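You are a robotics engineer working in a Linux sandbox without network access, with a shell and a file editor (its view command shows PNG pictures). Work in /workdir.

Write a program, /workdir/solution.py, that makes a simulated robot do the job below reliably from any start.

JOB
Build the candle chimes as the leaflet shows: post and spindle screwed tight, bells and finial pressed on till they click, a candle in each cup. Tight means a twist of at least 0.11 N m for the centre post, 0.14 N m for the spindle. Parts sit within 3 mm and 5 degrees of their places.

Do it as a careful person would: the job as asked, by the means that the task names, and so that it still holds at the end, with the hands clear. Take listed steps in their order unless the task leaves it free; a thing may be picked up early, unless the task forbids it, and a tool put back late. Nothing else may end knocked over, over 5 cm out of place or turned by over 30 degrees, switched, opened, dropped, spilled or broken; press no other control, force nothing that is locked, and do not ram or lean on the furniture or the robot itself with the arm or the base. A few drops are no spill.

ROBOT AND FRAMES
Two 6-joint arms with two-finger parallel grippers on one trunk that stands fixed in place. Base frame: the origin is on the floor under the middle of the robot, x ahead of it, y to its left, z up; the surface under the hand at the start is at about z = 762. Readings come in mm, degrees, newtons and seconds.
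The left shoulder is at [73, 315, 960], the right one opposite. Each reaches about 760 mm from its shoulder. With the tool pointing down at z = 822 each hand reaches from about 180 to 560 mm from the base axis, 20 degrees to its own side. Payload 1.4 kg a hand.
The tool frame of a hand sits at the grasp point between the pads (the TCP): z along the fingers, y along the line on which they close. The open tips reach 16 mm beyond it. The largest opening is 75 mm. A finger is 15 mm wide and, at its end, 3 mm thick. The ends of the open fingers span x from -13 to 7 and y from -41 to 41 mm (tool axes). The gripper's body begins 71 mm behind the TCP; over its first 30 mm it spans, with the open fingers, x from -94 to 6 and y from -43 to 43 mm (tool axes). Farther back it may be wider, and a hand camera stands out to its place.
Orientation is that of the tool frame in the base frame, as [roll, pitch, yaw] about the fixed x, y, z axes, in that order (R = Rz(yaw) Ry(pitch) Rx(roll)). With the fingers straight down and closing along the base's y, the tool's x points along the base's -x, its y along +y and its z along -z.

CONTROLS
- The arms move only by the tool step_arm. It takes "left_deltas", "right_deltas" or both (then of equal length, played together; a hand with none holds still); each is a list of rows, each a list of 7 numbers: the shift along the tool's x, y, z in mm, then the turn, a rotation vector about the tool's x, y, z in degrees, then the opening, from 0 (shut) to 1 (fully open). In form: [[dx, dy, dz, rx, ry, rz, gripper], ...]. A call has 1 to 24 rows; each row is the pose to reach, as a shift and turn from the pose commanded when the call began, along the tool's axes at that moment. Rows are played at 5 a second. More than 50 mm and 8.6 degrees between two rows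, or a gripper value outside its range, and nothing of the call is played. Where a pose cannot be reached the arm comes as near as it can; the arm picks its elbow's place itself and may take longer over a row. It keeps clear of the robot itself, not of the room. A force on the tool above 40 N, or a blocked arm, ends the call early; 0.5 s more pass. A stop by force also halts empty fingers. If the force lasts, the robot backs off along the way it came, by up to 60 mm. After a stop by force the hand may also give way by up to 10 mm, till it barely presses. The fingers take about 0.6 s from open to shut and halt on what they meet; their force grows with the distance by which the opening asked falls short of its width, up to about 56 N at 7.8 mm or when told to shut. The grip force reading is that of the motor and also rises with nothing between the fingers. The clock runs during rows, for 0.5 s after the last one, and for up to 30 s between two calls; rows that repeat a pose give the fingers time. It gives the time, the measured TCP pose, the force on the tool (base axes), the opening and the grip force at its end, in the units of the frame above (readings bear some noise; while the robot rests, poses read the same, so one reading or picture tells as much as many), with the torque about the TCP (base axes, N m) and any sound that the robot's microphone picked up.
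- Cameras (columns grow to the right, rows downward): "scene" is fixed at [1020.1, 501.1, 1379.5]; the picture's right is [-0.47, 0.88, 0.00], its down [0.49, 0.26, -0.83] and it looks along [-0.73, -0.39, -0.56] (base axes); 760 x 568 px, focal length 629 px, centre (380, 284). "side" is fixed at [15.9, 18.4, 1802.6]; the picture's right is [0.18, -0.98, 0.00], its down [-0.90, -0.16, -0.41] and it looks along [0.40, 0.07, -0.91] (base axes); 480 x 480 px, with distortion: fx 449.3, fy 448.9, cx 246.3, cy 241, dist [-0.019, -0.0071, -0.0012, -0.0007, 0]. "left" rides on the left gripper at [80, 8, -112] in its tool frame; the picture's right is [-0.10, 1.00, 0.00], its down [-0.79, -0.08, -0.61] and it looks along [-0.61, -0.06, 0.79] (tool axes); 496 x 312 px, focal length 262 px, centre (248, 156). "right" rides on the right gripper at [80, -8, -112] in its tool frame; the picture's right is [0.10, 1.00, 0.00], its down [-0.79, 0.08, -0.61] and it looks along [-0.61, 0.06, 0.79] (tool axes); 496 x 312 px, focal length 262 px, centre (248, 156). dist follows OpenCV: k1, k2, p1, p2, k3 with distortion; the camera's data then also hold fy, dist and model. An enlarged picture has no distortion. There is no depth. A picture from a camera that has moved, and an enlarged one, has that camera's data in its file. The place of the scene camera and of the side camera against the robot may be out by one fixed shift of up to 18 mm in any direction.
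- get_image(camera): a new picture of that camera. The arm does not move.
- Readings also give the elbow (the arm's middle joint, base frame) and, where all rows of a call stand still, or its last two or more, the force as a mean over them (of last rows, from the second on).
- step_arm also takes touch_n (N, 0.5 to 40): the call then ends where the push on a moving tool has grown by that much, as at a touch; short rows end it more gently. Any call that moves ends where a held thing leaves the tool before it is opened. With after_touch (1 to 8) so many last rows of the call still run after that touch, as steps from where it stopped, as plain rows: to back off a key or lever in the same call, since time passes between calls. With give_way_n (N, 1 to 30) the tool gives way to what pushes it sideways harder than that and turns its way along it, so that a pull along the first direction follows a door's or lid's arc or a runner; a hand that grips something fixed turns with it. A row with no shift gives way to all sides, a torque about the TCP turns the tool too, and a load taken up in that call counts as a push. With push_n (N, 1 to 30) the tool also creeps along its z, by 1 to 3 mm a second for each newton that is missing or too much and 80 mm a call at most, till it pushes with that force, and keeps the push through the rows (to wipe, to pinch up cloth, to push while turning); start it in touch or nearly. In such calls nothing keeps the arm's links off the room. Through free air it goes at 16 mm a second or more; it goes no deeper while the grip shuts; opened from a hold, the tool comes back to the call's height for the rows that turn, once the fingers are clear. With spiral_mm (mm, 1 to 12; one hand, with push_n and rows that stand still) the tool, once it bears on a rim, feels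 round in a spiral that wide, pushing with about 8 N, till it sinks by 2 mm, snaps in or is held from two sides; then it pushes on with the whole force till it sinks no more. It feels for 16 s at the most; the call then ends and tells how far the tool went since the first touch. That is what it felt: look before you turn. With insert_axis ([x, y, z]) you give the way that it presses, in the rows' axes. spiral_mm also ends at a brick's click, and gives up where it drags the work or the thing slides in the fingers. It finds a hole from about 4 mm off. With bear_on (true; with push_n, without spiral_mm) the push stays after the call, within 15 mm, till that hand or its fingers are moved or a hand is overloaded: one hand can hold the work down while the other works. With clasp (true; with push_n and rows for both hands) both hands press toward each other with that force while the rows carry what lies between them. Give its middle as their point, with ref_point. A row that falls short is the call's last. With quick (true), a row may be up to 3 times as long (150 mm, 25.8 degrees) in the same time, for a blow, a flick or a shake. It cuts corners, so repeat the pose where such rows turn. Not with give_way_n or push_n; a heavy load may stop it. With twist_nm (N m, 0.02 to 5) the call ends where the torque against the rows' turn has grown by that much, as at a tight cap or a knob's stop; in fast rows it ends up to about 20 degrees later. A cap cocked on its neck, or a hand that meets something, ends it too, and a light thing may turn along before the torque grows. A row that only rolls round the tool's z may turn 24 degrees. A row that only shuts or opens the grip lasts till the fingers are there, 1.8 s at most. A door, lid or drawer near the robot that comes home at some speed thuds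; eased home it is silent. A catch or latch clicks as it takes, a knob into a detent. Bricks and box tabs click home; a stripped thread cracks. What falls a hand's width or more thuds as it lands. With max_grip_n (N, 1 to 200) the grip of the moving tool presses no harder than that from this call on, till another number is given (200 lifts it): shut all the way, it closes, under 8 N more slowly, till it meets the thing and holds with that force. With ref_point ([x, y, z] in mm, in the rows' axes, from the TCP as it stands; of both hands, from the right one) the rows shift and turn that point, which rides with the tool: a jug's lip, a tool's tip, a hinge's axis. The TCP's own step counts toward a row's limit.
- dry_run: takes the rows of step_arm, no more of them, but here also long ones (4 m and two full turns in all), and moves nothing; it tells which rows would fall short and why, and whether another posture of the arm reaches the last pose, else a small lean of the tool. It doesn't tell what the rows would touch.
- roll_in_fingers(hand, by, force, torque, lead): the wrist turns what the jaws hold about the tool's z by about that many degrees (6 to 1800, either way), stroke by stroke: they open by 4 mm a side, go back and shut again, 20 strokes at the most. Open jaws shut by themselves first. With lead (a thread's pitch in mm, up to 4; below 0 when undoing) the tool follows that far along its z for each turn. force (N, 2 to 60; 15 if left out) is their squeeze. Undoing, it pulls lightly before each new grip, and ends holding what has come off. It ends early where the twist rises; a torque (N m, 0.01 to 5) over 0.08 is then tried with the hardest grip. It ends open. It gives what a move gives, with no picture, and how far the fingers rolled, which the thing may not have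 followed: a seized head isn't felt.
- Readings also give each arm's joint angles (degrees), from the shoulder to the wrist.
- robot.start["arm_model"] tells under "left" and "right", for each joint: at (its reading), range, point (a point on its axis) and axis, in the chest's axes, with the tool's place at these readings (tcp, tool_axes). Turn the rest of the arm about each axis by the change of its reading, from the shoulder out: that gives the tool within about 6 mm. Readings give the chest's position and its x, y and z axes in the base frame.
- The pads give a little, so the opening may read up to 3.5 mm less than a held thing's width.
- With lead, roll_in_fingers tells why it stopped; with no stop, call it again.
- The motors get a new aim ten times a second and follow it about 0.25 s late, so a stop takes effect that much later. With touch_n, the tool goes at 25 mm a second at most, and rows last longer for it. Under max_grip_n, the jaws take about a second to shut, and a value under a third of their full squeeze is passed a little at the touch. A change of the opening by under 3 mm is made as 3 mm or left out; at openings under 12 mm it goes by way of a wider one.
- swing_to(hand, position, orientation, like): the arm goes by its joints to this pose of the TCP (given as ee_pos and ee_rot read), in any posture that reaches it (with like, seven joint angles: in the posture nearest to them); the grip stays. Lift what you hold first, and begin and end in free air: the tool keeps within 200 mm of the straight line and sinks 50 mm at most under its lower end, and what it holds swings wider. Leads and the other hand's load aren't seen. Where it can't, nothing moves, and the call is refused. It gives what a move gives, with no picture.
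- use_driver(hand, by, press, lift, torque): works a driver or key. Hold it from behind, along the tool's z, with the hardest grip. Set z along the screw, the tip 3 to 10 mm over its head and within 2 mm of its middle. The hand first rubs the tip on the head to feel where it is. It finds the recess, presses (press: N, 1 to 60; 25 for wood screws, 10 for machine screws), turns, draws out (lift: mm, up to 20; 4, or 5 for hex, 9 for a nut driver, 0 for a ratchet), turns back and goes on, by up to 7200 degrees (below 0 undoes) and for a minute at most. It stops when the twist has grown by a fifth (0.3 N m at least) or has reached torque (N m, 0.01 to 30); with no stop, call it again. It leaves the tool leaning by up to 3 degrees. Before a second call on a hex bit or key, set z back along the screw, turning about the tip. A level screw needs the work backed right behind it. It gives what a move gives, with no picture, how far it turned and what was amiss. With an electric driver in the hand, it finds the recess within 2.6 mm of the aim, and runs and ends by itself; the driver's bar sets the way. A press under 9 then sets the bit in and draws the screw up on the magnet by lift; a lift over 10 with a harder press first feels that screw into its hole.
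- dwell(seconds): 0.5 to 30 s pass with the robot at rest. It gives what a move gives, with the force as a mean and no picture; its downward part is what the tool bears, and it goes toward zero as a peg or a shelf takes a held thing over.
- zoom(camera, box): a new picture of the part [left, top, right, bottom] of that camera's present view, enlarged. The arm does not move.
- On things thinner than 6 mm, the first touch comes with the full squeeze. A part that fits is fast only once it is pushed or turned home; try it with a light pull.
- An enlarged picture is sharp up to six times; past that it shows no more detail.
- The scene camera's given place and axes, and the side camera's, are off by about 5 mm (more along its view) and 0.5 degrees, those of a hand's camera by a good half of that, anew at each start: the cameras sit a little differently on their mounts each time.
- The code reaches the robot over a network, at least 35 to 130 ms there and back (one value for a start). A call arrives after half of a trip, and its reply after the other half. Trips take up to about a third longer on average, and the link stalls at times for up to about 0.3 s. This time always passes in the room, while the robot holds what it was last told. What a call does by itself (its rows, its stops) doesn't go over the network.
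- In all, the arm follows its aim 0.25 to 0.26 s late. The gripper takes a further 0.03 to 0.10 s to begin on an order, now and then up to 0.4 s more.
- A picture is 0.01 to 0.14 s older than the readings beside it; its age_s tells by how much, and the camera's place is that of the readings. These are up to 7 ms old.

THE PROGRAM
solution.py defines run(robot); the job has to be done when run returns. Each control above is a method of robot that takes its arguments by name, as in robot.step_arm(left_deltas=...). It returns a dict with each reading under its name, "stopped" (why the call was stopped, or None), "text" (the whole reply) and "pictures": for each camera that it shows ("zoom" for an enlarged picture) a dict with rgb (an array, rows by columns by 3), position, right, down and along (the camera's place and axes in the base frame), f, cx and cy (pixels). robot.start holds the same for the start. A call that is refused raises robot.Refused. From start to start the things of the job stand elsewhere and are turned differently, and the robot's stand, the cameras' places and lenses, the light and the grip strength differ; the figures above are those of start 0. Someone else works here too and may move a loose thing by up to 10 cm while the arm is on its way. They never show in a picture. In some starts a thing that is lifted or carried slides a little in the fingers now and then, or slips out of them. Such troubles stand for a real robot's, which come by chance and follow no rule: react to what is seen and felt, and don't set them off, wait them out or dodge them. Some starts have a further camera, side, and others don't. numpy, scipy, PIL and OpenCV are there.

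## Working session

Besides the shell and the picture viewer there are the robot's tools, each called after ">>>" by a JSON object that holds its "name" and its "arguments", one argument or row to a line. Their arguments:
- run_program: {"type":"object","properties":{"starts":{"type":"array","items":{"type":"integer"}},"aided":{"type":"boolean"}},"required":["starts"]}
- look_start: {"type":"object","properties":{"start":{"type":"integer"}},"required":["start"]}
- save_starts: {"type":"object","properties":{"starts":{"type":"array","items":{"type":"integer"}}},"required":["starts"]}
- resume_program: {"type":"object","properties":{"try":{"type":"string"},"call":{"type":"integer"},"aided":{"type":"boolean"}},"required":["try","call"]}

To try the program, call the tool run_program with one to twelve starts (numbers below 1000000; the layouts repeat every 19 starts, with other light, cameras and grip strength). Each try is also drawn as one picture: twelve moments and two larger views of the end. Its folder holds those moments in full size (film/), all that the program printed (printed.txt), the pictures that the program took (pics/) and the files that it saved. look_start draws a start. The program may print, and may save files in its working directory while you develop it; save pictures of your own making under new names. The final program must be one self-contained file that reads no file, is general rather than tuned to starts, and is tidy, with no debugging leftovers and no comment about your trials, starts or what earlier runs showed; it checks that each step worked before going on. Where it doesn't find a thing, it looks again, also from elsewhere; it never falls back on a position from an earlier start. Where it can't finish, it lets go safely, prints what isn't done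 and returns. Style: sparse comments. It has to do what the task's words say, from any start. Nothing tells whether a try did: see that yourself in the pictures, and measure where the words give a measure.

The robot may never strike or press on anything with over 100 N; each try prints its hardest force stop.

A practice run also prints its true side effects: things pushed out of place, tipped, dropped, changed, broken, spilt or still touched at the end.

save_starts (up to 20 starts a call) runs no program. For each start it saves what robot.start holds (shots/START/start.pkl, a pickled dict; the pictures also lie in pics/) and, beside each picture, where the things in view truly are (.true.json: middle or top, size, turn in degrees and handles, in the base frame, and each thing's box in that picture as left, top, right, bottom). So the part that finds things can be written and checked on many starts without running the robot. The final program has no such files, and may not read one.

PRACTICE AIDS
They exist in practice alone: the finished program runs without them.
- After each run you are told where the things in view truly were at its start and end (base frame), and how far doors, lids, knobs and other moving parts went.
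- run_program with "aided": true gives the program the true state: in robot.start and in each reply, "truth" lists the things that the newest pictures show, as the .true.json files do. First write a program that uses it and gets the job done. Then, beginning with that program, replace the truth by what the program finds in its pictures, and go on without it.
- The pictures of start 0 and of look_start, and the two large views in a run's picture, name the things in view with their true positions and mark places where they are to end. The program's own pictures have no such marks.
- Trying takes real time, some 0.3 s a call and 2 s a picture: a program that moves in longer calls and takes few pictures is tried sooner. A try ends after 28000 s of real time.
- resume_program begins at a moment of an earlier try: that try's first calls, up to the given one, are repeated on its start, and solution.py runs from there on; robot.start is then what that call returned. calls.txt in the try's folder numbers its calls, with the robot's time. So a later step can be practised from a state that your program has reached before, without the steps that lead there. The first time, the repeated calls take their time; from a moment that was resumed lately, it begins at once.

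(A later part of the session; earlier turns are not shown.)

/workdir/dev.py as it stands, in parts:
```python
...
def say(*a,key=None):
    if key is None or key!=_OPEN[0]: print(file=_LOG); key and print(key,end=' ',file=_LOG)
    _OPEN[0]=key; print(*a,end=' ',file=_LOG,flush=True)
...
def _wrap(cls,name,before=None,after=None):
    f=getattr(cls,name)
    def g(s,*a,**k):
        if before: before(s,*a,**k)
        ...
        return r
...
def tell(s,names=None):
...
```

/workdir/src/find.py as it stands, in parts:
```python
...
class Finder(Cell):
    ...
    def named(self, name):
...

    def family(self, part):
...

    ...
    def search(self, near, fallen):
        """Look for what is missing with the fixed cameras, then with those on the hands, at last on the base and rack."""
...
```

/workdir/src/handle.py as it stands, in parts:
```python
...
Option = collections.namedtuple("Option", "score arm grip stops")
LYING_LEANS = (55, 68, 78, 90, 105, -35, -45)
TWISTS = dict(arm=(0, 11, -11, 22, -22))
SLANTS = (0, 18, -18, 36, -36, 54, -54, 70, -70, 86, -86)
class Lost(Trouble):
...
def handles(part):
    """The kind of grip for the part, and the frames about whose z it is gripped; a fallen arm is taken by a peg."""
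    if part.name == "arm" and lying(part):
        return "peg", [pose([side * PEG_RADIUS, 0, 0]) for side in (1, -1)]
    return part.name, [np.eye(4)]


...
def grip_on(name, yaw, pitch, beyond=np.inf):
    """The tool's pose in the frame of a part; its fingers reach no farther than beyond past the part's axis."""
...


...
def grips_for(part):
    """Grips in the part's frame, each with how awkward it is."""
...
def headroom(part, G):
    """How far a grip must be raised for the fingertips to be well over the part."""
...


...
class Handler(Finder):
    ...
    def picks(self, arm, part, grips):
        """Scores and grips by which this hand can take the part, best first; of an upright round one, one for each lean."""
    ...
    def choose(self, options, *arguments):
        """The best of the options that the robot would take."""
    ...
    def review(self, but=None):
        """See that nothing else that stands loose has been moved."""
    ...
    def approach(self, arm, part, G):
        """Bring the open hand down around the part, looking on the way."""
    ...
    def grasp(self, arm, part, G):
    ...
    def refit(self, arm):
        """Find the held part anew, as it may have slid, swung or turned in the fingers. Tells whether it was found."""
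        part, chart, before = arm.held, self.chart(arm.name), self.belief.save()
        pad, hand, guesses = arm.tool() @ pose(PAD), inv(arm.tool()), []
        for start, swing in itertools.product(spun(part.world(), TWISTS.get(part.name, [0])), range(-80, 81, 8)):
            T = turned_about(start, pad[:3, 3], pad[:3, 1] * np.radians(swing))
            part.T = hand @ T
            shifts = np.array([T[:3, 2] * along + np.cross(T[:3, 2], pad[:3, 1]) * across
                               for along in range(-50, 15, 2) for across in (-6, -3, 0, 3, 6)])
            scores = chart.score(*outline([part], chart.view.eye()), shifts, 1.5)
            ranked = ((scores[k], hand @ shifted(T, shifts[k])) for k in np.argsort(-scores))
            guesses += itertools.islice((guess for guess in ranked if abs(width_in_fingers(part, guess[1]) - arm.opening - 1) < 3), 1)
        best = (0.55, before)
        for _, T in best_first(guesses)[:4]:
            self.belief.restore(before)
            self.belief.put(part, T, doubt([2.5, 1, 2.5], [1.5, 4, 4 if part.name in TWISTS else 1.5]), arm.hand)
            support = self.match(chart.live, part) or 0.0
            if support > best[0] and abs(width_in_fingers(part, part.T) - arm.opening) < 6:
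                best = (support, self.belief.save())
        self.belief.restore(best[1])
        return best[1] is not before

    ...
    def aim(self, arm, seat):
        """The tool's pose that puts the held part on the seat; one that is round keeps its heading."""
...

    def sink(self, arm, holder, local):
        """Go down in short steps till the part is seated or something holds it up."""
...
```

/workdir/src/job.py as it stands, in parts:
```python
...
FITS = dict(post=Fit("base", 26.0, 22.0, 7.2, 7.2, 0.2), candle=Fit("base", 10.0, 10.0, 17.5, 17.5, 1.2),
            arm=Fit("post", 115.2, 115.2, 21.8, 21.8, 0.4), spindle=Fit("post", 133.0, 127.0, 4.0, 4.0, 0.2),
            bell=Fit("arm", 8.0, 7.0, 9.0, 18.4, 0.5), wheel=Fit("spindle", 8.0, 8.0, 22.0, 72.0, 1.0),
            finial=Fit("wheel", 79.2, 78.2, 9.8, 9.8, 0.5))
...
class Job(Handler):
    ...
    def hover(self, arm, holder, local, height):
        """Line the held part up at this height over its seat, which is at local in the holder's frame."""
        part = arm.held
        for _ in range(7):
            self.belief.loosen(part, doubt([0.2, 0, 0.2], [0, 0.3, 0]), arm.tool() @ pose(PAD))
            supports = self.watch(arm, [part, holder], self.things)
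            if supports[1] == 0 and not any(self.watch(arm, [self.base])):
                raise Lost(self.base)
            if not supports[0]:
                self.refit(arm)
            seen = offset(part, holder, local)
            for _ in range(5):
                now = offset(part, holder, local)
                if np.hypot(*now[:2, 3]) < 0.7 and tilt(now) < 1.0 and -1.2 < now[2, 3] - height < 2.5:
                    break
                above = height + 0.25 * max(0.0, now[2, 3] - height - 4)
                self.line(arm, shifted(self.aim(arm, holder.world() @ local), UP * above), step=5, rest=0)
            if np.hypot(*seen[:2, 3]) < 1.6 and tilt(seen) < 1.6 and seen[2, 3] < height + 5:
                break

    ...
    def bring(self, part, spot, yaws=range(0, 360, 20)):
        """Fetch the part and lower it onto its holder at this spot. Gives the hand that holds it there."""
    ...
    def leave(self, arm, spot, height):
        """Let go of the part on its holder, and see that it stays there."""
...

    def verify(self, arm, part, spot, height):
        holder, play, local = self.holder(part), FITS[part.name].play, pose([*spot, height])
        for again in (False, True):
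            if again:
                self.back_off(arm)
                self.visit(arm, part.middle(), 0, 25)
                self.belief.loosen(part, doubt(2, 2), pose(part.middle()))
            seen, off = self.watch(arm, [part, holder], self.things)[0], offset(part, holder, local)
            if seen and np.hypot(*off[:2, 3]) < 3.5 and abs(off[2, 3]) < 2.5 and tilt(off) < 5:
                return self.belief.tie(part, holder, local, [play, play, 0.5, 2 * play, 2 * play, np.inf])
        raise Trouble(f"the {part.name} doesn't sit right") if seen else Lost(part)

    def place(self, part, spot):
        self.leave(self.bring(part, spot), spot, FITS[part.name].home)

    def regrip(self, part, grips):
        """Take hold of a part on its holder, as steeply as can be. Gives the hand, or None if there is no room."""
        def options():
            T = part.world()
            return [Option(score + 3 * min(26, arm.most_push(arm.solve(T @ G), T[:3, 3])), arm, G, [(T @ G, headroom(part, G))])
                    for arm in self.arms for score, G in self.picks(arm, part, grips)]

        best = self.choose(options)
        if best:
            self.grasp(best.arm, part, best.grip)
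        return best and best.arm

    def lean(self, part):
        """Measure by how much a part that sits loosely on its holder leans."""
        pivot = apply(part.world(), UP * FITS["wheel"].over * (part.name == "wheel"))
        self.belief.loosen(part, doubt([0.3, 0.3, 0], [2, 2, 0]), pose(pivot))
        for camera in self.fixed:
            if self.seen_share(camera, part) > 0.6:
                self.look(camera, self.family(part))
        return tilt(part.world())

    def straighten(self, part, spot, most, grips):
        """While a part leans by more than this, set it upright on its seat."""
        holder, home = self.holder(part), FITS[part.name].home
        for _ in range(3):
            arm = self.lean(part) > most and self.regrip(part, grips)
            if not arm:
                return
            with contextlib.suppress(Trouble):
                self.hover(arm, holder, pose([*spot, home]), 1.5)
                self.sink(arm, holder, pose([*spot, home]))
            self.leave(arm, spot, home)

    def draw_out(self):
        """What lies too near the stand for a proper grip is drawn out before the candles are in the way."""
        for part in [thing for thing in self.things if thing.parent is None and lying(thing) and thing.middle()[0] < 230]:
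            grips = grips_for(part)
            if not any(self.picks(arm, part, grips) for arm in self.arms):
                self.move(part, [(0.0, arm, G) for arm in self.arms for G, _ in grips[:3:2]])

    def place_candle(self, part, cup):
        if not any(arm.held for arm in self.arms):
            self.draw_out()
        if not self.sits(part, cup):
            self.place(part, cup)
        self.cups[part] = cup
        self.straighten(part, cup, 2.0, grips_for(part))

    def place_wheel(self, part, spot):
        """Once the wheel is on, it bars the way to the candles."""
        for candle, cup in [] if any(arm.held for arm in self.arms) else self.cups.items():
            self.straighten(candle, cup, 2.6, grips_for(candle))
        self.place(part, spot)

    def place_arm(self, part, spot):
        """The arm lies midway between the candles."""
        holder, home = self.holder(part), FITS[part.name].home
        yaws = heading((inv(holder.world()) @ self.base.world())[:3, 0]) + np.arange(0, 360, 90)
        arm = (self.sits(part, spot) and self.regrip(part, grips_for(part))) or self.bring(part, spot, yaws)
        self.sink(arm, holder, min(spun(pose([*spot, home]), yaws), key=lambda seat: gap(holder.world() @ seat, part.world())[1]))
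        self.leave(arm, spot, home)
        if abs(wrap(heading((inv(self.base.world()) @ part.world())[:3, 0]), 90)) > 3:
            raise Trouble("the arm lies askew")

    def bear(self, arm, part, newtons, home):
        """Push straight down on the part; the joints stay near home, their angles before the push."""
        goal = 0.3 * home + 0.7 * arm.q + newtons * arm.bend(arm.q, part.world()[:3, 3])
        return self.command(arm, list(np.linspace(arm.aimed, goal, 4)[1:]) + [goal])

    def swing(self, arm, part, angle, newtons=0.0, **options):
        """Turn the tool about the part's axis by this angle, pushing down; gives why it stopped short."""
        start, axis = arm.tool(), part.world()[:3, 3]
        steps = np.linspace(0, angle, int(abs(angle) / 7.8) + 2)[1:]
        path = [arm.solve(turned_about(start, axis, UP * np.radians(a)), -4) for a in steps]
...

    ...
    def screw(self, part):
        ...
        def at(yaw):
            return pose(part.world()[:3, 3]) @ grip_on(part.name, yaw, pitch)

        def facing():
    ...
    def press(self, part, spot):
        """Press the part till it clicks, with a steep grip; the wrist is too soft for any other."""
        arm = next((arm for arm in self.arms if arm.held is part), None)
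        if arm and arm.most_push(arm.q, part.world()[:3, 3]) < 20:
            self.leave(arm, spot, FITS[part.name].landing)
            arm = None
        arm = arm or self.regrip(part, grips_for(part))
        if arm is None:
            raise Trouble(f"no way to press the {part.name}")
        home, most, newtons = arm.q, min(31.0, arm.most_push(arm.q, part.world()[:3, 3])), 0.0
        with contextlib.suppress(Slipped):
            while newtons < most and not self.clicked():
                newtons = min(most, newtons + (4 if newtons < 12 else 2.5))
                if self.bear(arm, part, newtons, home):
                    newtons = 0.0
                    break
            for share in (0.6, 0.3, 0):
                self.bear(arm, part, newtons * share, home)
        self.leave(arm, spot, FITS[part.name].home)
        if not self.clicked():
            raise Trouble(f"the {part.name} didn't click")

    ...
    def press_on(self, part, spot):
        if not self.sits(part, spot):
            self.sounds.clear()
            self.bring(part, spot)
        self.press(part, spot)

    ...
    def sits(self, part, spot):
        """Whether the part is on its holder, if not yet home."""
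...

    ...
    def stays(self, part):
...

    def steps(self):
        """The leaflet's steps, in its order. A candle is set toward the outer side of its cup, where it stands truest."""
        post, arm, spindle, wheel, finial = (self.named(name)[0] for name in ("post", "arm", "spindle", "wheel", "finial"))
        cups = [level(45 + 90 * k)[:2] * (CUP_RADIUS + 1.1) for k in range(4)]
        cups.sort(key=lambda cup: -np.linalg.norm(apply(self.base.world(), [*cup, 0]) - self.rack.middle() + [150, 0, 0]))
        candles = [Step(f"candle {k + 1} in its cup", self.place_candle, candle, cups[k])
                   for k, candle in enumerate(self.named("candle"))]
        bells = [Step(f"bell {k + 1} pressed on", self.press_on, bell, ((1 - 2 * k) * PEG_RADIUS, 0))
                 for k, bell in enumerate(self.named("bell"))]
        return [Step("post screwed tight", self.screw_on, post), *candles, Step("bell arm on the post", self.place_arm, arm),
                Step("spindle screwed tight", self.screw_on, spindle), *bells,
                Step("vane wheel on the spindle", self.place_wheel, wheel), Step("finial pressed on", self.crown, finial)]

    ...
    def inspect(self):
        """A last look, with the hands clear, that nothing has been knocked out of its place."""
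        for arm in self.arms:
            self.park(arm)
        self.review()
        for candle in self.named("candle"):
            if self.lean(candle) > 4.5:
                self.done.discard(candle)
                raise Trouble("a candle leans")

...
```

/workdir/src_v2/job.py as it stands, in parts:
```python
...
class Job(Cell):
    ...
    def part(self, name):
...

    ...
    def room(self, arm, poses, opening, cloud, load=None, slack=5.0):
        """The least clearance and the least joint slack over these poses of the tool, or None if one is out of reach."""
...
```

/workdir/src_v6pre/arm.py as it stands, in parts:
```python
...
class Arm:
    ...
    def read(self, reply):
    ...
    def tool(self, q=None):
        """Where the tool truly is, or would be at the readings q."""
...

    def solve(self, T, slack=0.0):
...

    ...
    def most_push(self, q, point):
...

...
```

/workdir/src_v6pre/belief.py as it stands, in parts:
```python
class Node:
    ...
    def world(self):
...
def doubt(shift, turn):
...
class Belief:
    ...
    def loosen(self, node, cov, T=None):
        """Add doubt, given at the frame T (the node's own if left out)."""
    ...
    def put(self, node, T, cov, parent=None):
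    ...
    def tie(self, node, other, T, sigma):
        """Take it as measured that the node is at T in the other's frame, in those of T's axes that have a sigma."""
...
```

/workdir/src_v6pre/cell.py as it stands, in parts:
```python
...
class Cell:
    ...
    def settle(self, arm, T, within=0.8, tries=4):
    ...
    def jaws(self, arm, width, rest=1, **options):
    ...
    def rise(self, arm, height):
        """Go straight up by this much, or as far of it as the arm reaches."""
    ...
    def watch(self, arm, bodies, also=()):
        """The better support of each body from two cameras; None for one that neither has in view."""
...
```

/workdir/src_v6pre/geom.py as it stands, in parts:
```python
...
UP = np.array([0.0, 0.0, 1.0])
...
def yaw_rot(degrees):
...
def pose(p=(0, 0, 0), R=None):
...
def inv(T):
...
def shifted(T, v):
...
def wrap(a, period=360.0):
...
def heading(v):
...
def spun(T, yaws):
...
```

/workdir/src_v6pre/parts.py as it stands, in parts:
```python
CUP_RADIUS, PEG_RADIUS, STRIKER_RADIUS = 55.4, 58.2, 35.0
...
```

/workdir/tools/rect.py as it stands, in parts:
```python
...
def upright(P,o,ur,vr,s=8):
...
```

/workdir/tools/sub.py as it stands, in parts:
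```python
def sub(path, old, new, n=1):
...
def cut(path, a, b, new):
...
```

View /tmp/m.jpg

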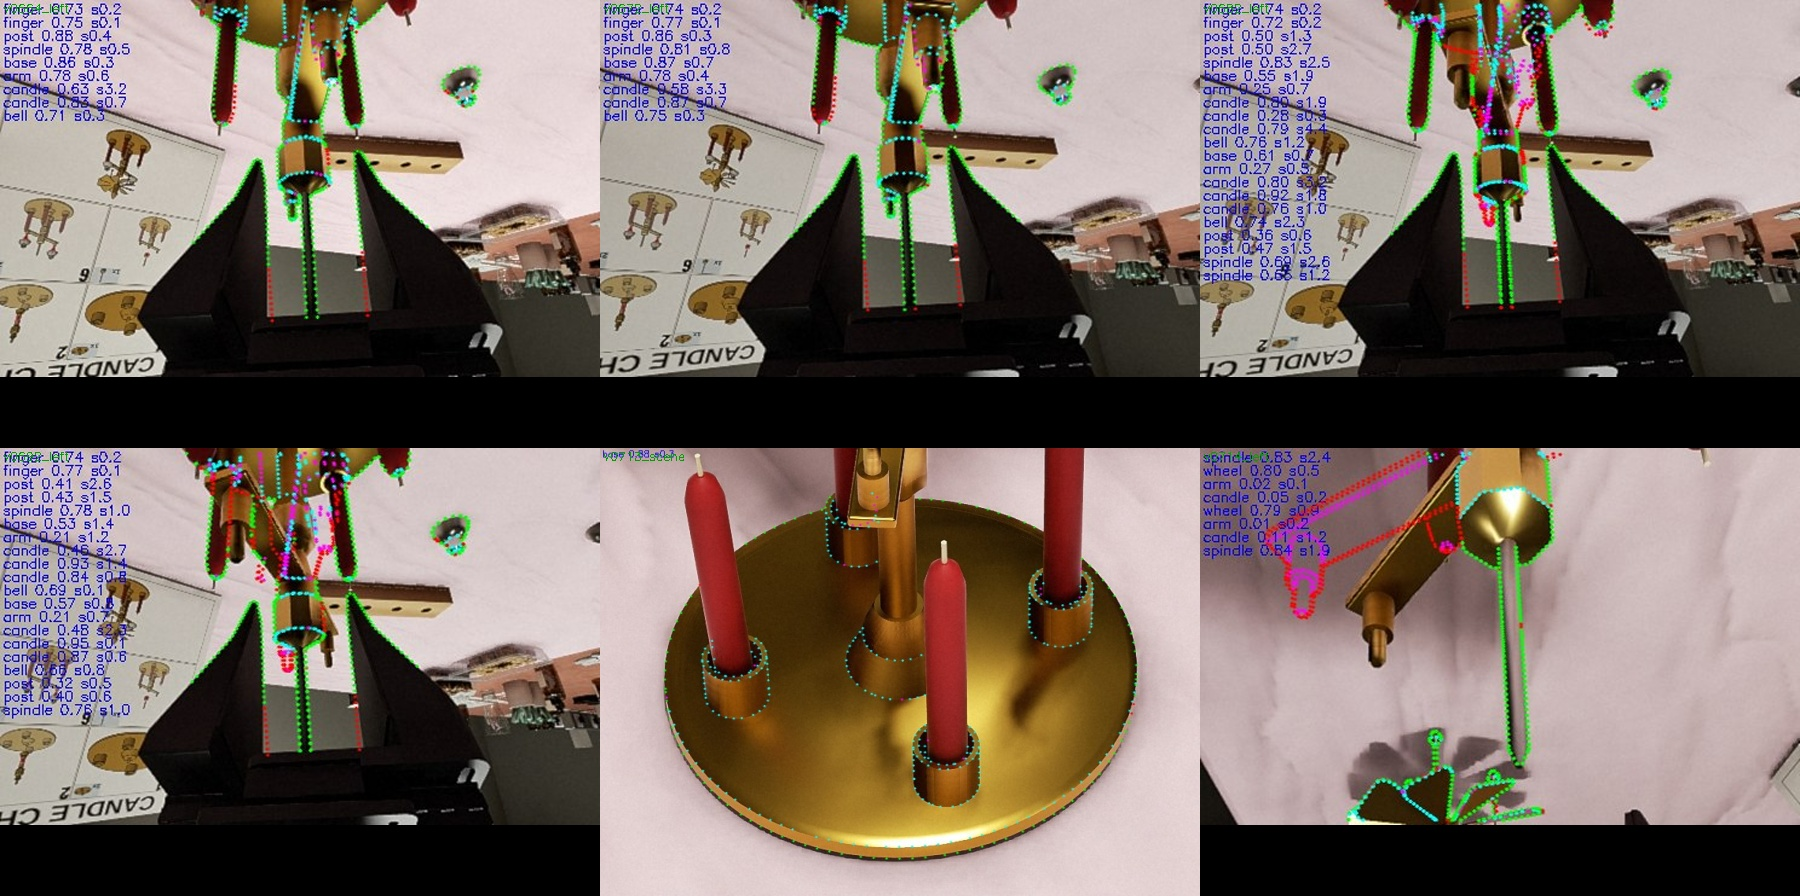

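```bash
cd /workdir && python3 - <<'E'
import re,glob
for d in sorted(glob.glob('runs/02[89]_*')+glob.glob('runs/03*')):
    try: L=open(d+'/log.txt',errors='ignore').read().split('\n')
    except: continue
    out=[]
    for l in L:
        if l.startswith('BELIEF'):
            b=re.search(r'base \S+ y(-?\d+)',l); a=re.search(r'arm \S+,(\d+) y(-?\d+)',l)
            if a and b and int(a.group(1))>900: out.append((int(a.group(2))-int(b.group(1))+45)%90-45)
    # z of closing and end of stroke in spindle screwing
    s='\n'.join(L); m=re.search(r'-- screw spindle(.*?)VERIFIED spindle',s,re.S)
    zs=[]
    if m:
        zs=[float(x) for x in re.findall(r'twist_=0.18 > \S+ \S+ (\S+)',m.group(1))]
    print(d[5:],out,' '.join('%.0f'%(z-900) for z in zs))
E
```

```text
028_start33 [-1, -1, -1, -1, -1, 0] 32 33 34 34 30 30 30 28 30 28 29 27 27 29 30
028_start34 [] 
028_start35 [0, 0, 1, 1, 0, 0] 34 32 32 31 33 30 32 28 30 29 31 30 28 31 28 28 30
028_start36 [-4, -4, 0, 0, 0, 0, -1, -1, -1] 33 31 33 32 30 32 30 28 30 30 27 30 26 29 28 28 30 25 27
028_start39 [-1, -1, -1, -1, -1, -1] 33 36 33 32 33 32 30 32 27 30 28 30 28 29 30
028_start40 [1, 1, 1, 1, 1, 1] 33 34 34 34 32 32 32 31 32 28 29 30 30
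028_start43 [-1, -1, -1, -1, 0, 0, 0, 0, 0] 36 33 33 32 33 30 30 28 29 27 29 27 29
028_start45 [0, 0, 0, 0, 0, 0, 0] 35 34 33 32 33 32 31 30 29 29 29 30 28
028_start48 [-1, 0, 0, 0, -1, -1] 32 30 28 31 30 30 28 27 33 28 26 22 26 26 32
028_start49 [] 
029_start38 [5, 5, 1, 1, 1, 1, 1, 1, 1] 34 32 30 32 29 30 32 28 29 27 29 27 28 29
029_start41 [1, 1, 1, 1, 1, 1, 1, 0, 1] 35 32 33 32 31 33 30 31 28 30 29 29 28
029_start42 [-6, -1, 0, 0, 0, 0, 0] 34 33 34 33 33 32 30 31 31 30 30 30 31 29
029_start44 [-1, -2, -1, -1, -1, -1] 34 33 33 32 33 31 30 30 30 30 29 29 29
029_start46 [-4, -4, -2, -3, -4, -4, -4, -4] 31 33 31 32 30 31 30 31 29 29 28 29 27 29
029_start53 [0, 0, -1, -1, -1, 0] 32 31 31 32 31 31 29 28 27 28 28 28 28
029_start59 [1, 1, 1, 1, 1, 1] 34 35 33 33 33 31 30 31 31 32 28 29 29
029_start68 [-1, -1, -2, -2, -2, -1] 36 34 34 33 31 32 32 30 31 29 31 29 30
030_start50 [] 
030_start51 [-1, -1, -1, -1, -1, -1, -1, -1] 31 37 30 32 30 31 30 31 29 28 27 27 30 27
030_start52 [-1, 0, -1, -1, -1, -1, -1, -1] 33 33 34 31 31 30 31 30 28 29 27 30 28 28
030_start54 [-1, 0, 0, -1, -1, -1] 33 32 32 32 32 31 29 32 31 29 30 26 27 30 27 27 27
030_start55 [1, 1, 1, 1, 1, 1, 1, 1, 1, 1, 1, 1] 35 30 33 32 30 30 32 29 29 34 28 30 28 26 28 30
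030_start56 [] 
031_start57 [0, 0, 0, 0, 0, 0, 0, 0, 0] 
031_start58 [1, 1, 1, 1, 1, 1, 1] 33 32 33 31 35 30 30 31 30 29 29 29 28 30 29 27
031_start60 [0, 0, 1, 1, 1, 1, 1, 1, 1, 1, 1, 1, 1, 1, 1, 1] 36 34 34 34 32 32 31 31 32 30 27 29 30
031_start61 [0, 0, 0, 0, 0, 0, 0, 0, 0, 0, 0, 0, 0, 0, 0, 0] 34 34 33 32 32 31 30 31 31 30 30 30 30
031_start62 [] 
031_start63 [-1, -7, -7, -2, -1, -1, -1, -2, -2, -1] 35 35 34 33 33 33 32 32 32 30 30 30 30
031_start64 [-1, -1, 5, 5, 5, 5, 5, 5, 5, 5, 5, 5, 5, 5, 5, 5, 5, 5, 5, 5, 5, 5, 5, 5] 33 31 33 33 32 34 31 32 30 31 28 29 31
031_start65 [0, -1, -1, -1, -1, -1, -1, -1, -1, -1, -1, -1, -1, -1, -1, -1, -1] 35 33 32 32 30 31 29 31 30 28 30 29 29
032_start70 [1, 1, 1, 1, 1, 2, 2] 31 31 35 33 31 32 30 31 31 27 28 30 29 28
032_start71 [-1, -1, 0, 0, 0, 0, 0, 0, 0, 0] 32 30 30 32 31 31 29 30 28 30 28 26 25 28
032_start72 [1, 1, 1, 1, 0, 20, 10, 30, 30, 30, 30, 30, 30, 30] 34 32 34 32 31 30 29 29 28 30 28 27 28
032_start73 [-1, -1, -1, -1, -1] 35 34 32 32 34 34 33 31 31 31 32 28 28 30 29 29 28
032_start78 [-1, 0, 0, 0, 0, 0] 31 32 33 31 31 31 30 31 30 29 28 28 29
032_start79 [-1, -1, -1, -1, -1, -1] 33 33 33 34 32 29 31 32 31 28 29 28 29
032_start87 [0, 0, 0, 0, 0, 0] 34 33 33 33 32 31 31 31 31 30 29 29 29
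032_start94 [1, 0, 1, 1, 0, 1] 35 33 34 32 32 32 32 30 30 30 27 30 28 26
```

```bash
cd /workdir && python3 - <<'E'
import re,glob,collections
drops=[]; hs=collections.defaultdict(list)
for d in sorted(glob.glob('runs/02[89]_*')+glob.glob('runs/03*')):
    try: s=open(d+'/log.txt',errors='ignore').read()
    except: continue
    for m in re.finditer(r'-- press (\w+)(.*?)-- release',s,re.S):
        seg=m.group(2)
        if '-- grasp' in seg: seg=seg[seg.rfind('max_gr='):]
        zs=[float(x) for x in re.findall(r'> \S+ \S+ (\S+) F',seg)]
        if zs: drops.append((round(zs[0]-min(zs),1),m.group(1),d[5:]))
    for m in re.finditer(r'-- enter \w+ (\w+)(.*?)(sunk|TROUBLE)',s,re.S):
        h=m.group(1)[:4]
        looks=re.findall(r'@\d+ (?:left|right):(.*)\n\s+@\d+ (?:scene|side):(.*)',m.group(2))
        for a,b in looks:
            v=[int(x) for x in re.findall(h+r' (\d+)',a+b)]
            hs[h].append((max(v) if v else -1,d[5:]))
print(sorted(drops)[::-1][:12]); print(len(drops))
for h,v in hs.items(): print(h,len(v),sorted(v)[:8])
E
```

```text
[(118.7, 'bell', '032_start71'), (7.0, 'bell', '032_start70'), (6.2, 'bell', '030_start51'), (5.1, 'bell', '031_start58'), (5.1, 'bell', '028_start39'), (4.9, 'bell', '028_start36'), (4.8, 'bell', '028_start35'), (4.4, 'bell', '032_start73'), (4.4, 'bell', '032_start70'), (4.3, 'bell', '030_start54'), (4.3, 'bell', '028_start43'), (4.2, 'bell', '032_start94')]
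57
base 429 [(56, '032_start72'), (56, '032_start72'), (65, '032_start72'), (66, '032_start72'), (66, '032_start72'), (66, '032_start72'), (67, '032_start72'), (67, '032_start72')]
post 165 [(59, '029_start41'), (65, '031_start63'), (65, '032_start94'), (66, '029_start41'), (67, '029_start41'), (69, '030_start56'), (70, '030_start55'), (70, '031_start64')]
arm 128 [(-1, '032_start71'), (32, '032_start71'), (33, '032_start71'), (72, '032_start94'), (73, '029_start46'), (75, '028_start45'), (76, '029_start41'), (77, '028_start36')]
spin 69 [(73, '028_start35'), (74, '028_start40'), (74, '032_start78'), (76, '030_start55'), (77, '028_start35'), (77, '030_start52'), (78, '031_start63'), (78, '032_start78')]
whee 62 [(69, '029_start68'), (70, '032_start87'), (71, '029_start68'), (71, '031_start61'), (71, '032_start79'), (71, '032_start79'), (72, '029_start44'), (72, '029_start44')]
```

```bash
cd /workdir && cp -r src src_v6 && cat > /tmp/e1.py <<'E'
exec(open('/workdir/tools/sub.py').read())
J='/workdir/src/job.py'; H='/workdir/src/handle.py'
sub(J,'''            if supports[1] == 0 and not any(self.watch(arm, [self.base])):
                raise Lost(self.base)
''','''            if supports[1] == 0 and not any(self.watch(arm, [holder])):
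                raise Lost(holder)
''')
sub(J,'''                return self.belief.tie(part, holder, local, [play, play, 0.5, 2 * play, 2 * play, np.inf])
''','''                self.belief.tie(part, holder, local, [play, play, 0.5, 2 * play, 2 * play, np.inf])
                self.haunts[part] = [(holder, part.T)]
                return
''')
cut(J,'    def regrip(','    def lean(','''    def hold_options(self, part, grips):
        T = part.world()
        return [Option(score + 3 * min(26, arm.most_push(arm.solve(T @ G), T[:3, 3])), arm, G, [(T @ G, headroom(part, G))])
                for arm in self.arms for score, G in self.picks(arm, part, grips)]

    def regrip(self, part, grips):
        """Take hold of a part on its holder, as steeply as can be. Gives the hand, or None if there is no room."""
        best = self.choose(self.hold_options, part, grips)
        if best:
            self.grasp(best.arm, part, best.grip)
        return best and best.arm

''')
cut(J,'    def straighten(','    def draw_out(','''    def straighten(self, part, spot, most, grips):
        """While a part leans by more than this, ease it off its seat and set it down upright."""
        holder, seat = self.holder(part), pose([*spot, FITS[part.name].home])
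        for _ in range(3):
            arm = self.lean(part) > most and self.regrip(part, grips)
            if not arm:
                return
            with contextlib.suppress(Trouble):
                self.settle(arm, shifted(self.aim(arm, holder.world() @ seat), UP * 5))
                self.watch(arm, [self.base])
                self.settle(arm, shifted(self.aim(arm, holder.world() @ seat), UP * 5))
                self.sink(arm, holder, seat)
            self.leave(arm, spot, seat[2, 3])

    def askew(self, part):
        """Measure by how much the bell arm is turned from midway between the candles."""
        self.belief.loosen(part, doubt(0, [0, 0, 3]))
        if not self.stays(part):
            raise Lost(part)
        return wrap(heading((inv(self.base.world()) @ part.world())[:3, 0]), 90)

    def true_up(self, part):
        """Turn the bell arm back, by a bell or a peg, if the work on it has taken it along."""
        grips = [(bell.T @ G, awkward) for bell in self.family(part)[1:] for G, awkward in grips_for(bell)]
        grips = grips or [(peg @ grip_on("peg", yaw, pitch), pitch) for peg in PEGS for yaw in range(0, 360, 30) for pitch in (5, 25, 45)]
        for _ in range(4):
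            angle = self.askew(part)
            best = abs(angle) > 2.2 and self.choose(self.hold_options, part, grips)
            if not best:
                return
            self.approach(best.arm, part, best.grip)
            self.jaws(best.arm, 0, rest=3, max_grip_n=12)
            self.swing(best.arm, part, -angle)
            self.jaws(best.arm, 36, rest=3)
            self.belief.put(part, part.T @ pose(R=yaw_rot(-angle)), doubt(0.5, [1, 1, 1 + abs(angle) / 3]), part.parent)
            self.rise(best.arm, headroom(part, best.grip))

''')
sub(J,'''        if not any(arm.held for arm in self.arms):
            self.draw_out()
''','''        if self.hands_free():
            self.draw_out()
''')
sub(J,'''    def draw_out(self):
''','''    def hands_free(self):
        return not any(arm.held for arm in self.arms)

    def draw_out(self):
''')
cut(J,'    def place_wheel(','    def bear(','''    def place_arm(self, part, spot):
        if not self.sits(part, spot):
            yaws = heading((inv(self.holder(part).world()) @ self.base.world())[:3, 0]) + np.arange(0, 360, 90)
            self.leave(self.bring(part, spot, yaws), spot, FITS[part.name].home)

    def place_bell(self, part, spot):
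        if self.hands_free():
            self.true_up(self.holder(part))
        self.press_on(part, spot)

    def place_wheel(self, part, spot):
        """Once the wheel is on, it bars the way to the bells and candles."""
        if self.hands_free():
            self.true_up(self.named("arm")[0])
            for candle, cup in self.cups.items():
                self.straighten(candle, cup, 2.6, grips_for(candle))
        self.leave(self.bring(part, spot), spot, FITS[part.name].home)

''')
sub(J,'''    def place(self, part, spot):
        self.leave(self.bring(part, spot), spot, FITS[part.name].home)

''','''    def place(self, part, spot, yaws=range(0, 360, 20)):
        if not self.sits(part, spot):
            self.leave(self.bring(part, spot, yaws), spot, FITS[part.name].home)

''')
sub(J,'''        if not self.sits(part, cup):
            self.place(part, cup)
''','''        self.place(part, cup)
''')
sub(J,'''        if not self.sits(part, spot):
            yaws = heading((inv(self.holder(part).world()) @ self.base.world())[:3, 0]) + np.arange(0, 360, 90)
            self.leave(self.bring(part, spot, yaws), spot, FITS[part.name].home)
''','''        """The arm lies midway between the candles."""
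        self.place(part, spot, heading((inv(self.holder(part).world()) @ self.base.world())[:3, 0]) + np.arange(0, 360, 90))
''')
sub(J,'''        self.leave(self.bring(part, spot), spot, FITS[part.name].home)

    def bear(''','''        self.place(part, spot)

    def bear(''')
sub(J,'self.press_on, bell,','self.place_bell, bell,')
sub(J,'''            return pose(part.world()[:3, 3]) @ grip_on(part.name, yaw, pitch)
''','''            return pose(part.world()[:3, 3] + UP * 2.5) @ grip_on(part.name, yaw, pitch)
''')
sub(J,'''                if self.bear(arm, part, newtons, home):
                    newtons = 0.0
''','''                if self.bear(arm, part, newtons, home) or arm.tool(home)[2, 3] - arm.tool()[2, 3] > 12:
                    newtons = 0.0
''')
sub(J,'''        self.review()
        for candle in self.named("candle"):
''','''        self.review()
        for candle in self.named("candle"):
''')
sub(H,'TWISTS = dict(arm=(0, 11, -11, 22, -22))','TWISTS = dict(arm=sorted(range(-88, 89, 11), key=abs))\nPEGS = [pose([side * PEG_RADIUS, 0, 0]) for side in (1, -1)]')
sub(H,'''        return "peg", [pose([side * PEG_RADIUS, 0, 0]) for side in (1, -1)]
''','''        return "peg", PEGS
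''')
sub(H,'spun(part.world(), TWISTS.get(part.name, [0]))','spun(part.world(), TWISTS.get(part.name, [0])[:5])')
E
python3 /tmp/e1.py && cat >> dev.py <<'E'
_wrap(Job,'askew',after=lambda s,r,t,p: (say(' ASKEW %.1f'%r),tell(s,['arm','base'])))
E
cat > exp/r71.py <<'E'
UNTIL=8
RESUME='/workdir/runs/032_start71/ck_7.pkl'
def HOOK(job):
    a=job.named('arm')[0]; job.haunts[a]=[(a.parent,a.T)]
E
./mk.sh dev.py exp/r71.py && echo ok
```

```text
ok
```

>>> {"name": "resume_program", "arguments": {
  "try": "032_start71",
  "call": 715,
  "aided": true
}}

```text
start 71: the program ran to its end; ended at 1167 s after 132 calls; force stops 0; side effects: none; picture: runs/033_start71/film.png
truly, at the start (base frame, mm): chime base middle [404.0, 9.0, 779.0], turned 29.0 degrees; chime candle middle [521.0, 317.0, 818.0], turned -66.0 degrees; chime candle middle [539.0, 275.0, 818.0], turned -66.0 degrees; chime candle middle [557.0, 234.0, 818.0], turned -66.0 degrees; chime candle middle [575.0, 193.0, 818.0], turned -66.0 degrees; bell arm middle [310.0, -171.0, 775.0], turned -174.0 degrees; vane wheel middle [377.0, -323.0, 806.0], turned 99.0 degrees; centre post middle [558.0, -111.0, 830.0], turned -92.0 degrees; spindle middle [469.0, -170.0, 773.0], turned 58.0 degrees; bell middle [418.0, 220.0, 777.0], turned -60.0 degrees; bell middle [327.0, 365.0, 777.0], turned -115.0 degrees; flame finial middle [292.0, 265.0, 771.0], turned -129.0 degrees; leaflet middle [730.0, -147.0, 895.0], turned -96.0 degrees; candle rack middle [548.0, 255.0, 775.0], turned -66.0 degrees
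truly, at the end (base frame, mm): chime base middle [420.0, 11.0, 779.0], turned 15.0 degrees; chime candle middle [448.0, 59.0, 822.0], turned -46.0 degrees; chime candle middle [372.0, 39.0, 822.0], turned -147.0 degrees; chime candle middle [470.0, -19.0, 822.0], turned -127.0 degrees; chime candle middle [393.0, -37.0, 822.0], turned -87.0 degrees; bell arm middle [421.0, 12.0, 912.0], turned -141.0 degrees; vane wheel middle [377.0, -323.0, 806.0], turned 99.0 degrees; centre post middle [420.0, 11.0, 853.0], turned -71.0 degrees; spindle middle [420.0, 11.0, 951.0], turned -164.0 degrees; bell middle [418.0, 220.0, 777.0], turned -60.0 degrees; bell middle [466.0, 48.0, 921.0], turned -164.0 degrees; flame finial middle [292.0, 265.0, 771.0], turned -129.0 degrees; travel candle middle [70.0, -620.0, 758.0], turned -168.0 degrees; tea light box middle [80.0, -720.0, 757.0], turned 178.0 degrees; votive box middle [-35.0, -620.0, 761.0], turned 176.0 degrees; candle rack middle [546.0, 256.0, 775.0], turned -66.0 degrees
```

```bash
cd /workdir && cut -c1-170 runs/033_start71/log.txt | head -150
```

```text
BELIEF base 411,16,778 y29 t0; leaflet 744,-140,894 y-96 t0; rack 550,266,775 y114 t0; candle 397,-36,821 y107 t0; candle 465,1,821 y58 t0; candle 358,31,822 y48 t0; cand
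CHECKPOINT 7 call 715 t0 cpu2 
STEP 7 bell 1 pressed on 
-- stays arm 
  #716 t1015 L8 111.5mm 44.0d g41 > 320.6 82.9 1054.7 F1,0,-0 M0.00 op40.7 sq0   
   @717 left: arm 12!4/3.6 arm 82!7/3.2 
   @718 scene: arm 15!3/0.1 arm 57!4/5.0 
 ASKEW 23.7 
    TRUE base 404,9,779 y28 t0 f762; arm 404,10,912 y-127 t0 f899; 
 OPTION cpu0: 109 left [('lean 25 toward 23', array([445.7,  65.7, 921.3]))] 
-- approach left arm 
  #721 t1017 L1 0.0mm 0.0d g42 > 320.5 82.8 1054.7 F0,1,0 M-0.02 op40.7 sq0   
 route left 3 cpu0.3 
  #722 t1021 L13 162.5mm 62.5d g42 > 448.5 66.2 970.9 F-1,0,1 M0.01 op40.7 sq0   
-- check left arm 
   @723 left: fing 92/0.0 fing 95/0.0 arm 85/1.8 spin 82/2.9 cand 27/1.4 spin 87/2.4 cand 56/4.0 arm 65/1.3 arm 85/0.6 
   @724 side: arm 72/0.3 arm 86/5.0 
   @725 scene: rack 77/0.1 fini 75/0.0 bell 79/0.0 bell 77/0.0 
  #726 t1024 L6 31.8mm 0.1d g42 touch_=18 > 440.6 62.6 931.1 F2,-1,2 M0.00 op40.7 sq0   
   @727 left: fing 92/0.0 arm 78!3/3.3 base 91/0.8 post 43/0.4 spin 74!4/2.0 cand 61/0.2 cand 96/0.2 base 84/3.5 post 55/1.0 spin 81!4/2.3 cand 68/0.3 cand 94/0.5 arm 86/
  #728 t1026 L3 12.3mm 0.3d g42 touch_=18 > 440.3 62.6 920.9 F0,-1,0 M-0.01 op40.7 sq0   
   @729 left: fing 96/0.0 fing 93/0.0 arm 80!3/1.5 
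  #730 t1028 L2 2.0mm 0.2d g42 > 442.3 63.4 920.6 F1,-0,1 M0.00 op40.7 sq0   
  #731 t1031 L3 0.0mm 0.0d g0 max_gr=12 > 442.7 64.0 920.0 F-1,1,0 M-0.01 op8.1 sq16   
  #732 t1033 L4 24.5mm 23.8d g0 > 454.8 58.6 920.2 F-2,2,-0 M-0.01 op8.2 sq13   
  #733 t1034 L3 0.0mm 0.0d g36 > 460.8 53.8 921.9 F0,1,-0 M0.02 op36.2 sq0   
  #734 t1036 L6 44.7mm 1.2d g36 > 459.4 51.8 968.1 F-2,2,-1 M0.00 op36.2 sq0   
-- stays arm 
 route left 4 cpu0.2 
  #735 t1039 L11 173.7mm 40.1d g36 > 315.8 84.7 1055.9 F0,-0,-1 M0.07 op36.2 sq0   
   @736 left: arm 76!7/9.7 arm 81!4/10.3 
   @737 side: arm 77/2.3 
 ASKEW 17.8 
    TRUE base 411,10,779 y22 t0 f762; arm 412,11,912 y-134 t0 f899; 
 OPTION cpu0: 111 left [('lean 25 toward 17', array([455.1,  59.6, 920.8]))] 
-- approach left arm 
  #740 t1041 L1 0.0mm 0.0d g42 > 313.3 84.9 1057.1 F2,-2,3 M-0.08 op42.2 sq0   
 route left 3 cpu0.3 
  #741 t1044 L11 174.9mm 57.1d g42 > 455.4 64.0 956.3 F2,-2,0 M-0.01 op42.2 sq0   
-- check left arm 
   @742 left: fing 95/0.0 arm 90/1.4 spin 82/0.8 cand 11/0.2 spin 84/2.4 cand 21/2.5 arm 88/1.5 
   @743 side: arm 78/0.2 
   @744 scene: rack 79/0.1 fini 76/0.0 bell 79/0.0 bell 73/0.0 
  #745 t1047 L4 26.3mm 0.5d g42 touch_=18 > 454.6 61.2 932.6 F2,-1,-0 M0.02 op42.2 sq0   
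   @746 left: fing 94/0.0 arm 93/0.8 base 94/0.6 post 63/0.2 spin 83/0.3 cand 5/0.1 base 95/0.6 post 68/0.2 spin 82/0.6 cand 5/0.1 arm 92/0.6 
  #747 t1049 L3 10.6mm 0.3d g42 touch_=18 > 453.2 60.1 922.0 F2,-1,1 M-0.01 op42.2 sq0   
   @748 left: fing 97/0.0 fing 95/0.0 arm 93/0.3 
  #749 t1051 L2 1.1mm 0.2d g42 > 453.2 59.8 921.6 F-3,3,-0 M-0.02 op42.2 sq0   
  #750 t1052 L2 0.6mm 0.2d g42 > 453.4 60.0 921.8 F0,0,-1 M-0.03 op42.2 sq0   
  #751 t1053 L2 0.5mm 0.1d g42 > 454.7 59.9 921.0 F-1,1,-1 M0.00 op42.2 sq0   
  #752 t1056 L3 0.0mm 0.0d g0 max_gr=12 > 455.0 59.6 922.3 F-1,1,0 M0.01 op7.9 sq35   
  #753 t1058 L3 17.2mm 17.5d g0 > 463.5 56.0 923.1 F0,1,-2 M0.12 op7.9 sq35   
  #754 t1059 L3 0.0mm 0.0d g36 > 464.6 53.6 923.2 F-2,2,-0 M0.01 op35.9 sq0   
  #755 t1061 L6 44.0mm 1.9d g36 > 462.9 53.4 968.0 F-2,0,-0 M-0.01 op35.9 sq0   
-- stays arm 
 route left 4 cpu0.4 
  #756 t1064 L11 170.8mm 38.8d g36 > 324.5 85.1 1054.9 F1,-0,2 M0.02 op35.9 sq0   
   @757 left: arm 78!5/5.1 
   @758 side: arm 47/1.0 arm 76/5.1 
 ASKEW 13.3 
    TRUE base 417,10,779 y17 t0 f762; arm 417,11,912 y-138 t0 f899; 
 OPTION cpu0: 112 left [('lean 24 toward 12', array([463.6,  56.9, 921.3]))] 
-- approach left arm 
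  #761 t1066 L1 0.0mm 0.0d g42 > 321.5 86.0 1055.8 F2,-0,1 M-0.01 op41.9 sq0   
 route left 3 cpu0.5 
  #762 t1071 L16 174.8mm 51.6d g42 > 463.3 56.8 966.5 F-0,1,0 M0.03 op41.9 sq0   
-- check left arm 
   @763 left: fing 94/0.0 arm 87/2.3 spin 80/0.6 
   @764 side: arm 82/0.1 
   @765 scene: base 77/0.3 rack 80/0.1 fini 76/0.0 bell 76/0.0 bell 76/0.0 
  #766 t1074 L5 30.0mm 0.3d g42 touch_=18 > 462.8 59.4 930.3 F-0,0,0 M0.01 op41.9 sq0   
   @767 left: fing 94/0.0 arm 92/1.4 base 98/0.5 post 65/0.1 spin 77/0.2 cand 3/0.1 base 99/0.2 post 67/0.3 spin 77/0.8 cand 3/0.1 arm 93/0.6 
  #768 t1076 L2 10.3mm 0.2d g42 touch_=18 > 462.3 58.1 920.4 F-3,3,-2 M0.04 op41.9 sq0   
   @769 left: fing 90/0.0 fing 95/0.0 arm 91/0.8 
  #770 t1077 L2 1.5mm 0.2d g42 > 462.7 57.5 920.9 F-0,0,0 M0.01 op41.9 sq0   
  #771 t1078 L2 0.7mm 0.1d g42 > 463.9 55.9 924.1 F4,-2,1 M-0.04 op41.9 sq0   
  #772 t1079 L2 1.7mm 0.2d g42 > 463.9 56.1 923.8 F0,0,-0 M0.04 op41.9 sq0   
  #773 t1082 L3 0.0mm 0.0d g0 max_gr=12 > 463.7 56.2 922.6 F0,-0,1 M0.00 op8.1 sq13   
  #774 t1083 L2 14.1mm 12.9d g0 > 464.9 55.3 922.8 F2,-1,4 M0.12 op8.2 sq14   
  #775 t1085 L3 0.0mm 0.0d g36 > 469.1 50.7 922.7 F-1,1,-0 M0.00 op36.3 sq0   
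  #776 t1086 L6 43.6mm 1.3d g36 > 466.9 50.4 966.3 F-0,2,-0 M0.00 op36.3 sq0   
-- stays arm 
 route left 4 cpu0.4 
  #777 t1090 L12 172.3mm 37.7d g36 > 326.2 86.6 1054.9 F-1,0,-2 M0.03 op36.3 sq0   
   @778 left: arm 81!4/2.1 
   @779 side: arm 78/0.2 
 ASKEW 13.3 
    TRUE base 417,10,779 y17 t0 f762; arm 417,11,912 y-138 t0 f899; 
 OPTION cpu0: 112 left [('lean 25 toward 12', array([463.4,  56.7, 922. ]))] 
-- approach left arm 
  #782 t1092 L1 0.0mm 0.0d g42 > 326.9 87.8 1055.4 F-3,3,-3 M0.09 op42.4 sq0   
 route left 3 cpu0.2 
  #783 t1095 L11 171.3mm 50.6d g42 > 462.3 57.6 958.8 F4,-3,1 M0.01 op42.4 sq0   
-- check left arm 
   @784 left: fing 94/0.0 arm 87/3.4 spin 82/0.5 cand 7/0.4 spin 82/3.2 cand 13/0.5 arm 82/1.0 
   @785 side: arm 82/0.0 
   @786 scene: base 75/0.1 rack 81/0.1 fini 76/0.0 bell 80/0.0 bell 76/0.0 
  #787 t1098 L4 24.0mm 0.4d g42 touch_=18 > 462.2 58.0 933.8 F1,-2,0 M0.06 op42.4 sq0   
   @788 left: fing 93/0.0 arm 92/0.6 base 93/0.7 post 75/0.1 spin 81/0.2 cand 3/0.2 base 99/0.3 post 65/0.1 spin 79/0.5 cand 3/0.2 arm 88/0.2 
  #789 t1100 L3 13.2mm 0.2d g42 touch_=18 > 462.4 58.6 920.3 F3,-2,0 M-0.01 op42.4 sq0   
   @790 left: fing 92/0.0 fing 93/0.0 arm 91/0.5 
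  #791 t1102 L2 1.6mm 0.4d g42 > 463.5 56.8 920.2 F-5,4,-3 M-0.07 op42.4 sq0   
  #792 t1103 L2 1.0mm 0.1d g42 > 463.8 57.6 920.6 F2,-2,0 M-0.03 op42.4 sq0   
  #793 t1104 L2 0.9mm 0.1d g42 > 463.1 57.0 920.9 F2,-0,0 M0.03 op42.4 sq0   
  #794 t1107 L3 0.0mm 0.0d g0 max_gr=12 > 463.1 57.0 921.8 F1,1,-0 M0.00 op7.9 sq35   
  #795 t1108 L2 15.4mm 13.0d g0 > 468.3 54.1 921.7 F-4,4,-1 M0.11 op7.8 sq34   
  #796 t1110 L3 0.0mm 0.0d g36 > 472.5 50.0 922.8 F-2,0,-1 M0.01 op35.8 sq0   
  #797 t1111 L6 42.3mm 0.9d g36 > 470.4 49.8 964.3 F-1,1,-2 M0.00 op35.8 sq0   
-- take bell 
 OPTION cpu0: 86 left [('lean 20 toward 20', array([323.4, 370.7, 795.9])), ('lean 20 toward -31', array([472.1,  48.9, 941.4]))] 
-- grasp left bell 
-- approach left bell 
  #802 t1113 L1 0.0mm 0.0d g38 > 470.6 50.2 964.4 F-1,-1,-1 M0.01 op38.8 sq0   
 route left 3 cpu0.3 
  #803 t1117 L15 382.3mm 21.1d g38 > 316.4 374.8 840.8 F-1,1,1 M-0.01 op38.8 sq0   
-- check left bell 
   @804 left: bell 77/1.4 
   @805 scene: bell 76/0.0 
   @806 scene: base 54/0.3 rack 82/0.1 whee 81/0.0 fini 71/0.0 bell 76/0.0 
  #807 t1120 L5 30.2mm 0.6d g38 touch_=18 > 318.3 371.3 811.7 F0,1,0 M-0.03 op38.8 sq0   
   @808 left: fing 90/0.0 fing 91/0.0 bell 85/1.0 
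  #809 t1122 L3 12.9mm 0.6d g38 touch_=18 > 321.0 369.4 798.5 F0,0,-3 M-0.06 op38.8 sq0   
   @810 left: fing 90/0.0 fing 91/0.0 bell 84/0.5 
  #811 t1123 L2 2.6mm 0.3d g38 > 320.8 369.9 795.7 F-1,0,0 M0.02 op38.8 sq0   
  #812 t1124 L2 0.9mm 0.1d g38 > 322.0 369.8 794.7 F0,2,-0 M-0.03 op38.8 sq0   
  #813 t1125 L2 0.5mm 0.1d g38 > 322.1 370.2 794.7 F-2,0,1 M-0.02 op38.8 sq0   
  #814 t1127 L3 0.0mm 0.0d g0 max_gr=50 > 324.6 371.7 797.1 F-1,-1,1 M0.02 op12.8 sq49   
  #815 t1128 L6 47.9mm 0.8d g0 > 319.9 371.1 840.0 F1,0,-1 M0.01 op12.8 sq49   
   @816 left: fing 60/0.0 fing 61/0.0 bell 80/3.3 
 in hand 1.2,-0.2,-0.0 tilt 1.5 yaw 2 
 route left 3 cpu0.4 
  #817 t1133 L14 382.4mm 52.2d g0 > 471.9 45.8 975.1 F-2,1,-1 M0.02 op12.8 sq49   
-- enter left arm 
   @818 left: fing 78/0.0 fing 75/0.0 arm 84!4/1.1 bell 71/0.5 bell 78/1.6 base 59/0.7 whee 76/9.1 post 56/0.5 spin 69/0.4 cand 1/0.0 cand 1/0.0 base 53/0.8 whee 79/4.3 p
   @819 scene: arm 38/0.7 arm 90/3.1 bell 80!3/2.6 
  #820 t1135 L5 18.0mm 0.4d g0 > 465.3 60.9 953.6 F3,-2,2 M0.02 op12.8 sq50   
  #821 t1136 L1 1.7mm 0.4d g0 > 467.0 59.5 953.9 F-1,-1,0 M-0.04 op12.8 sq49   
   @822 left: fing 81/0.0 fing 70/0.0 arm 84/1.5 bell 79/0.1 base 44/0.3 whee 68/2.6 post 57/0.2 spin 73/0.3 cand 0/0.0 cand 1/0.0 base 43/1.4 whee 69/1.7 post 56/2.2 spi
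   @823 scene: arm 90/0.1 bell 74/1.1 
 hover 0.2,0.6,12.8 tilt 0.1 yaw -10 
  #824 t1138 L2 4.6mm 0.2d g0 > 467.9 59.3 948.2 F1,-1,0 M-0.01 op12.8 sq49   
  #825 t1139 L1 1.8mm 0.1d g0 > 466.9 59.0 948.4 F-7,4,-3 M0.04 op12.8 sq49   
  #826 t1140 L3 4.2mm 0.1d g0 > 467.5 59.2 946.5 F0,-1,1 M0.02 op12.8 sq49   
  #827 t1141 L3 5.0mm 0.2d g0 > 467.6 58.8 942.0 F2,-2,2 M-0.01 op12.8 sq49   
  #828 t1142 L2 3.7mm 0.1d g0 > 467.8 58.3 941.5 F2,-2,4 M0.01 op12.8 sq49   
  #829 t1144 L3 3.2mm 0.2d g0 > 467.6 58.6 941.3 F0,-0,3 M-0.01 op12.8 sq49   
 sunk 0.6,-0.0,0.0 tilt 0.5 yaw -10 
   @830 left: fing 78/0.0 fing 75/0.0 arm 84/0.6 bell 82/0.0 
   @831 scene: arm 82/0.1 bell 80/0.6 
```

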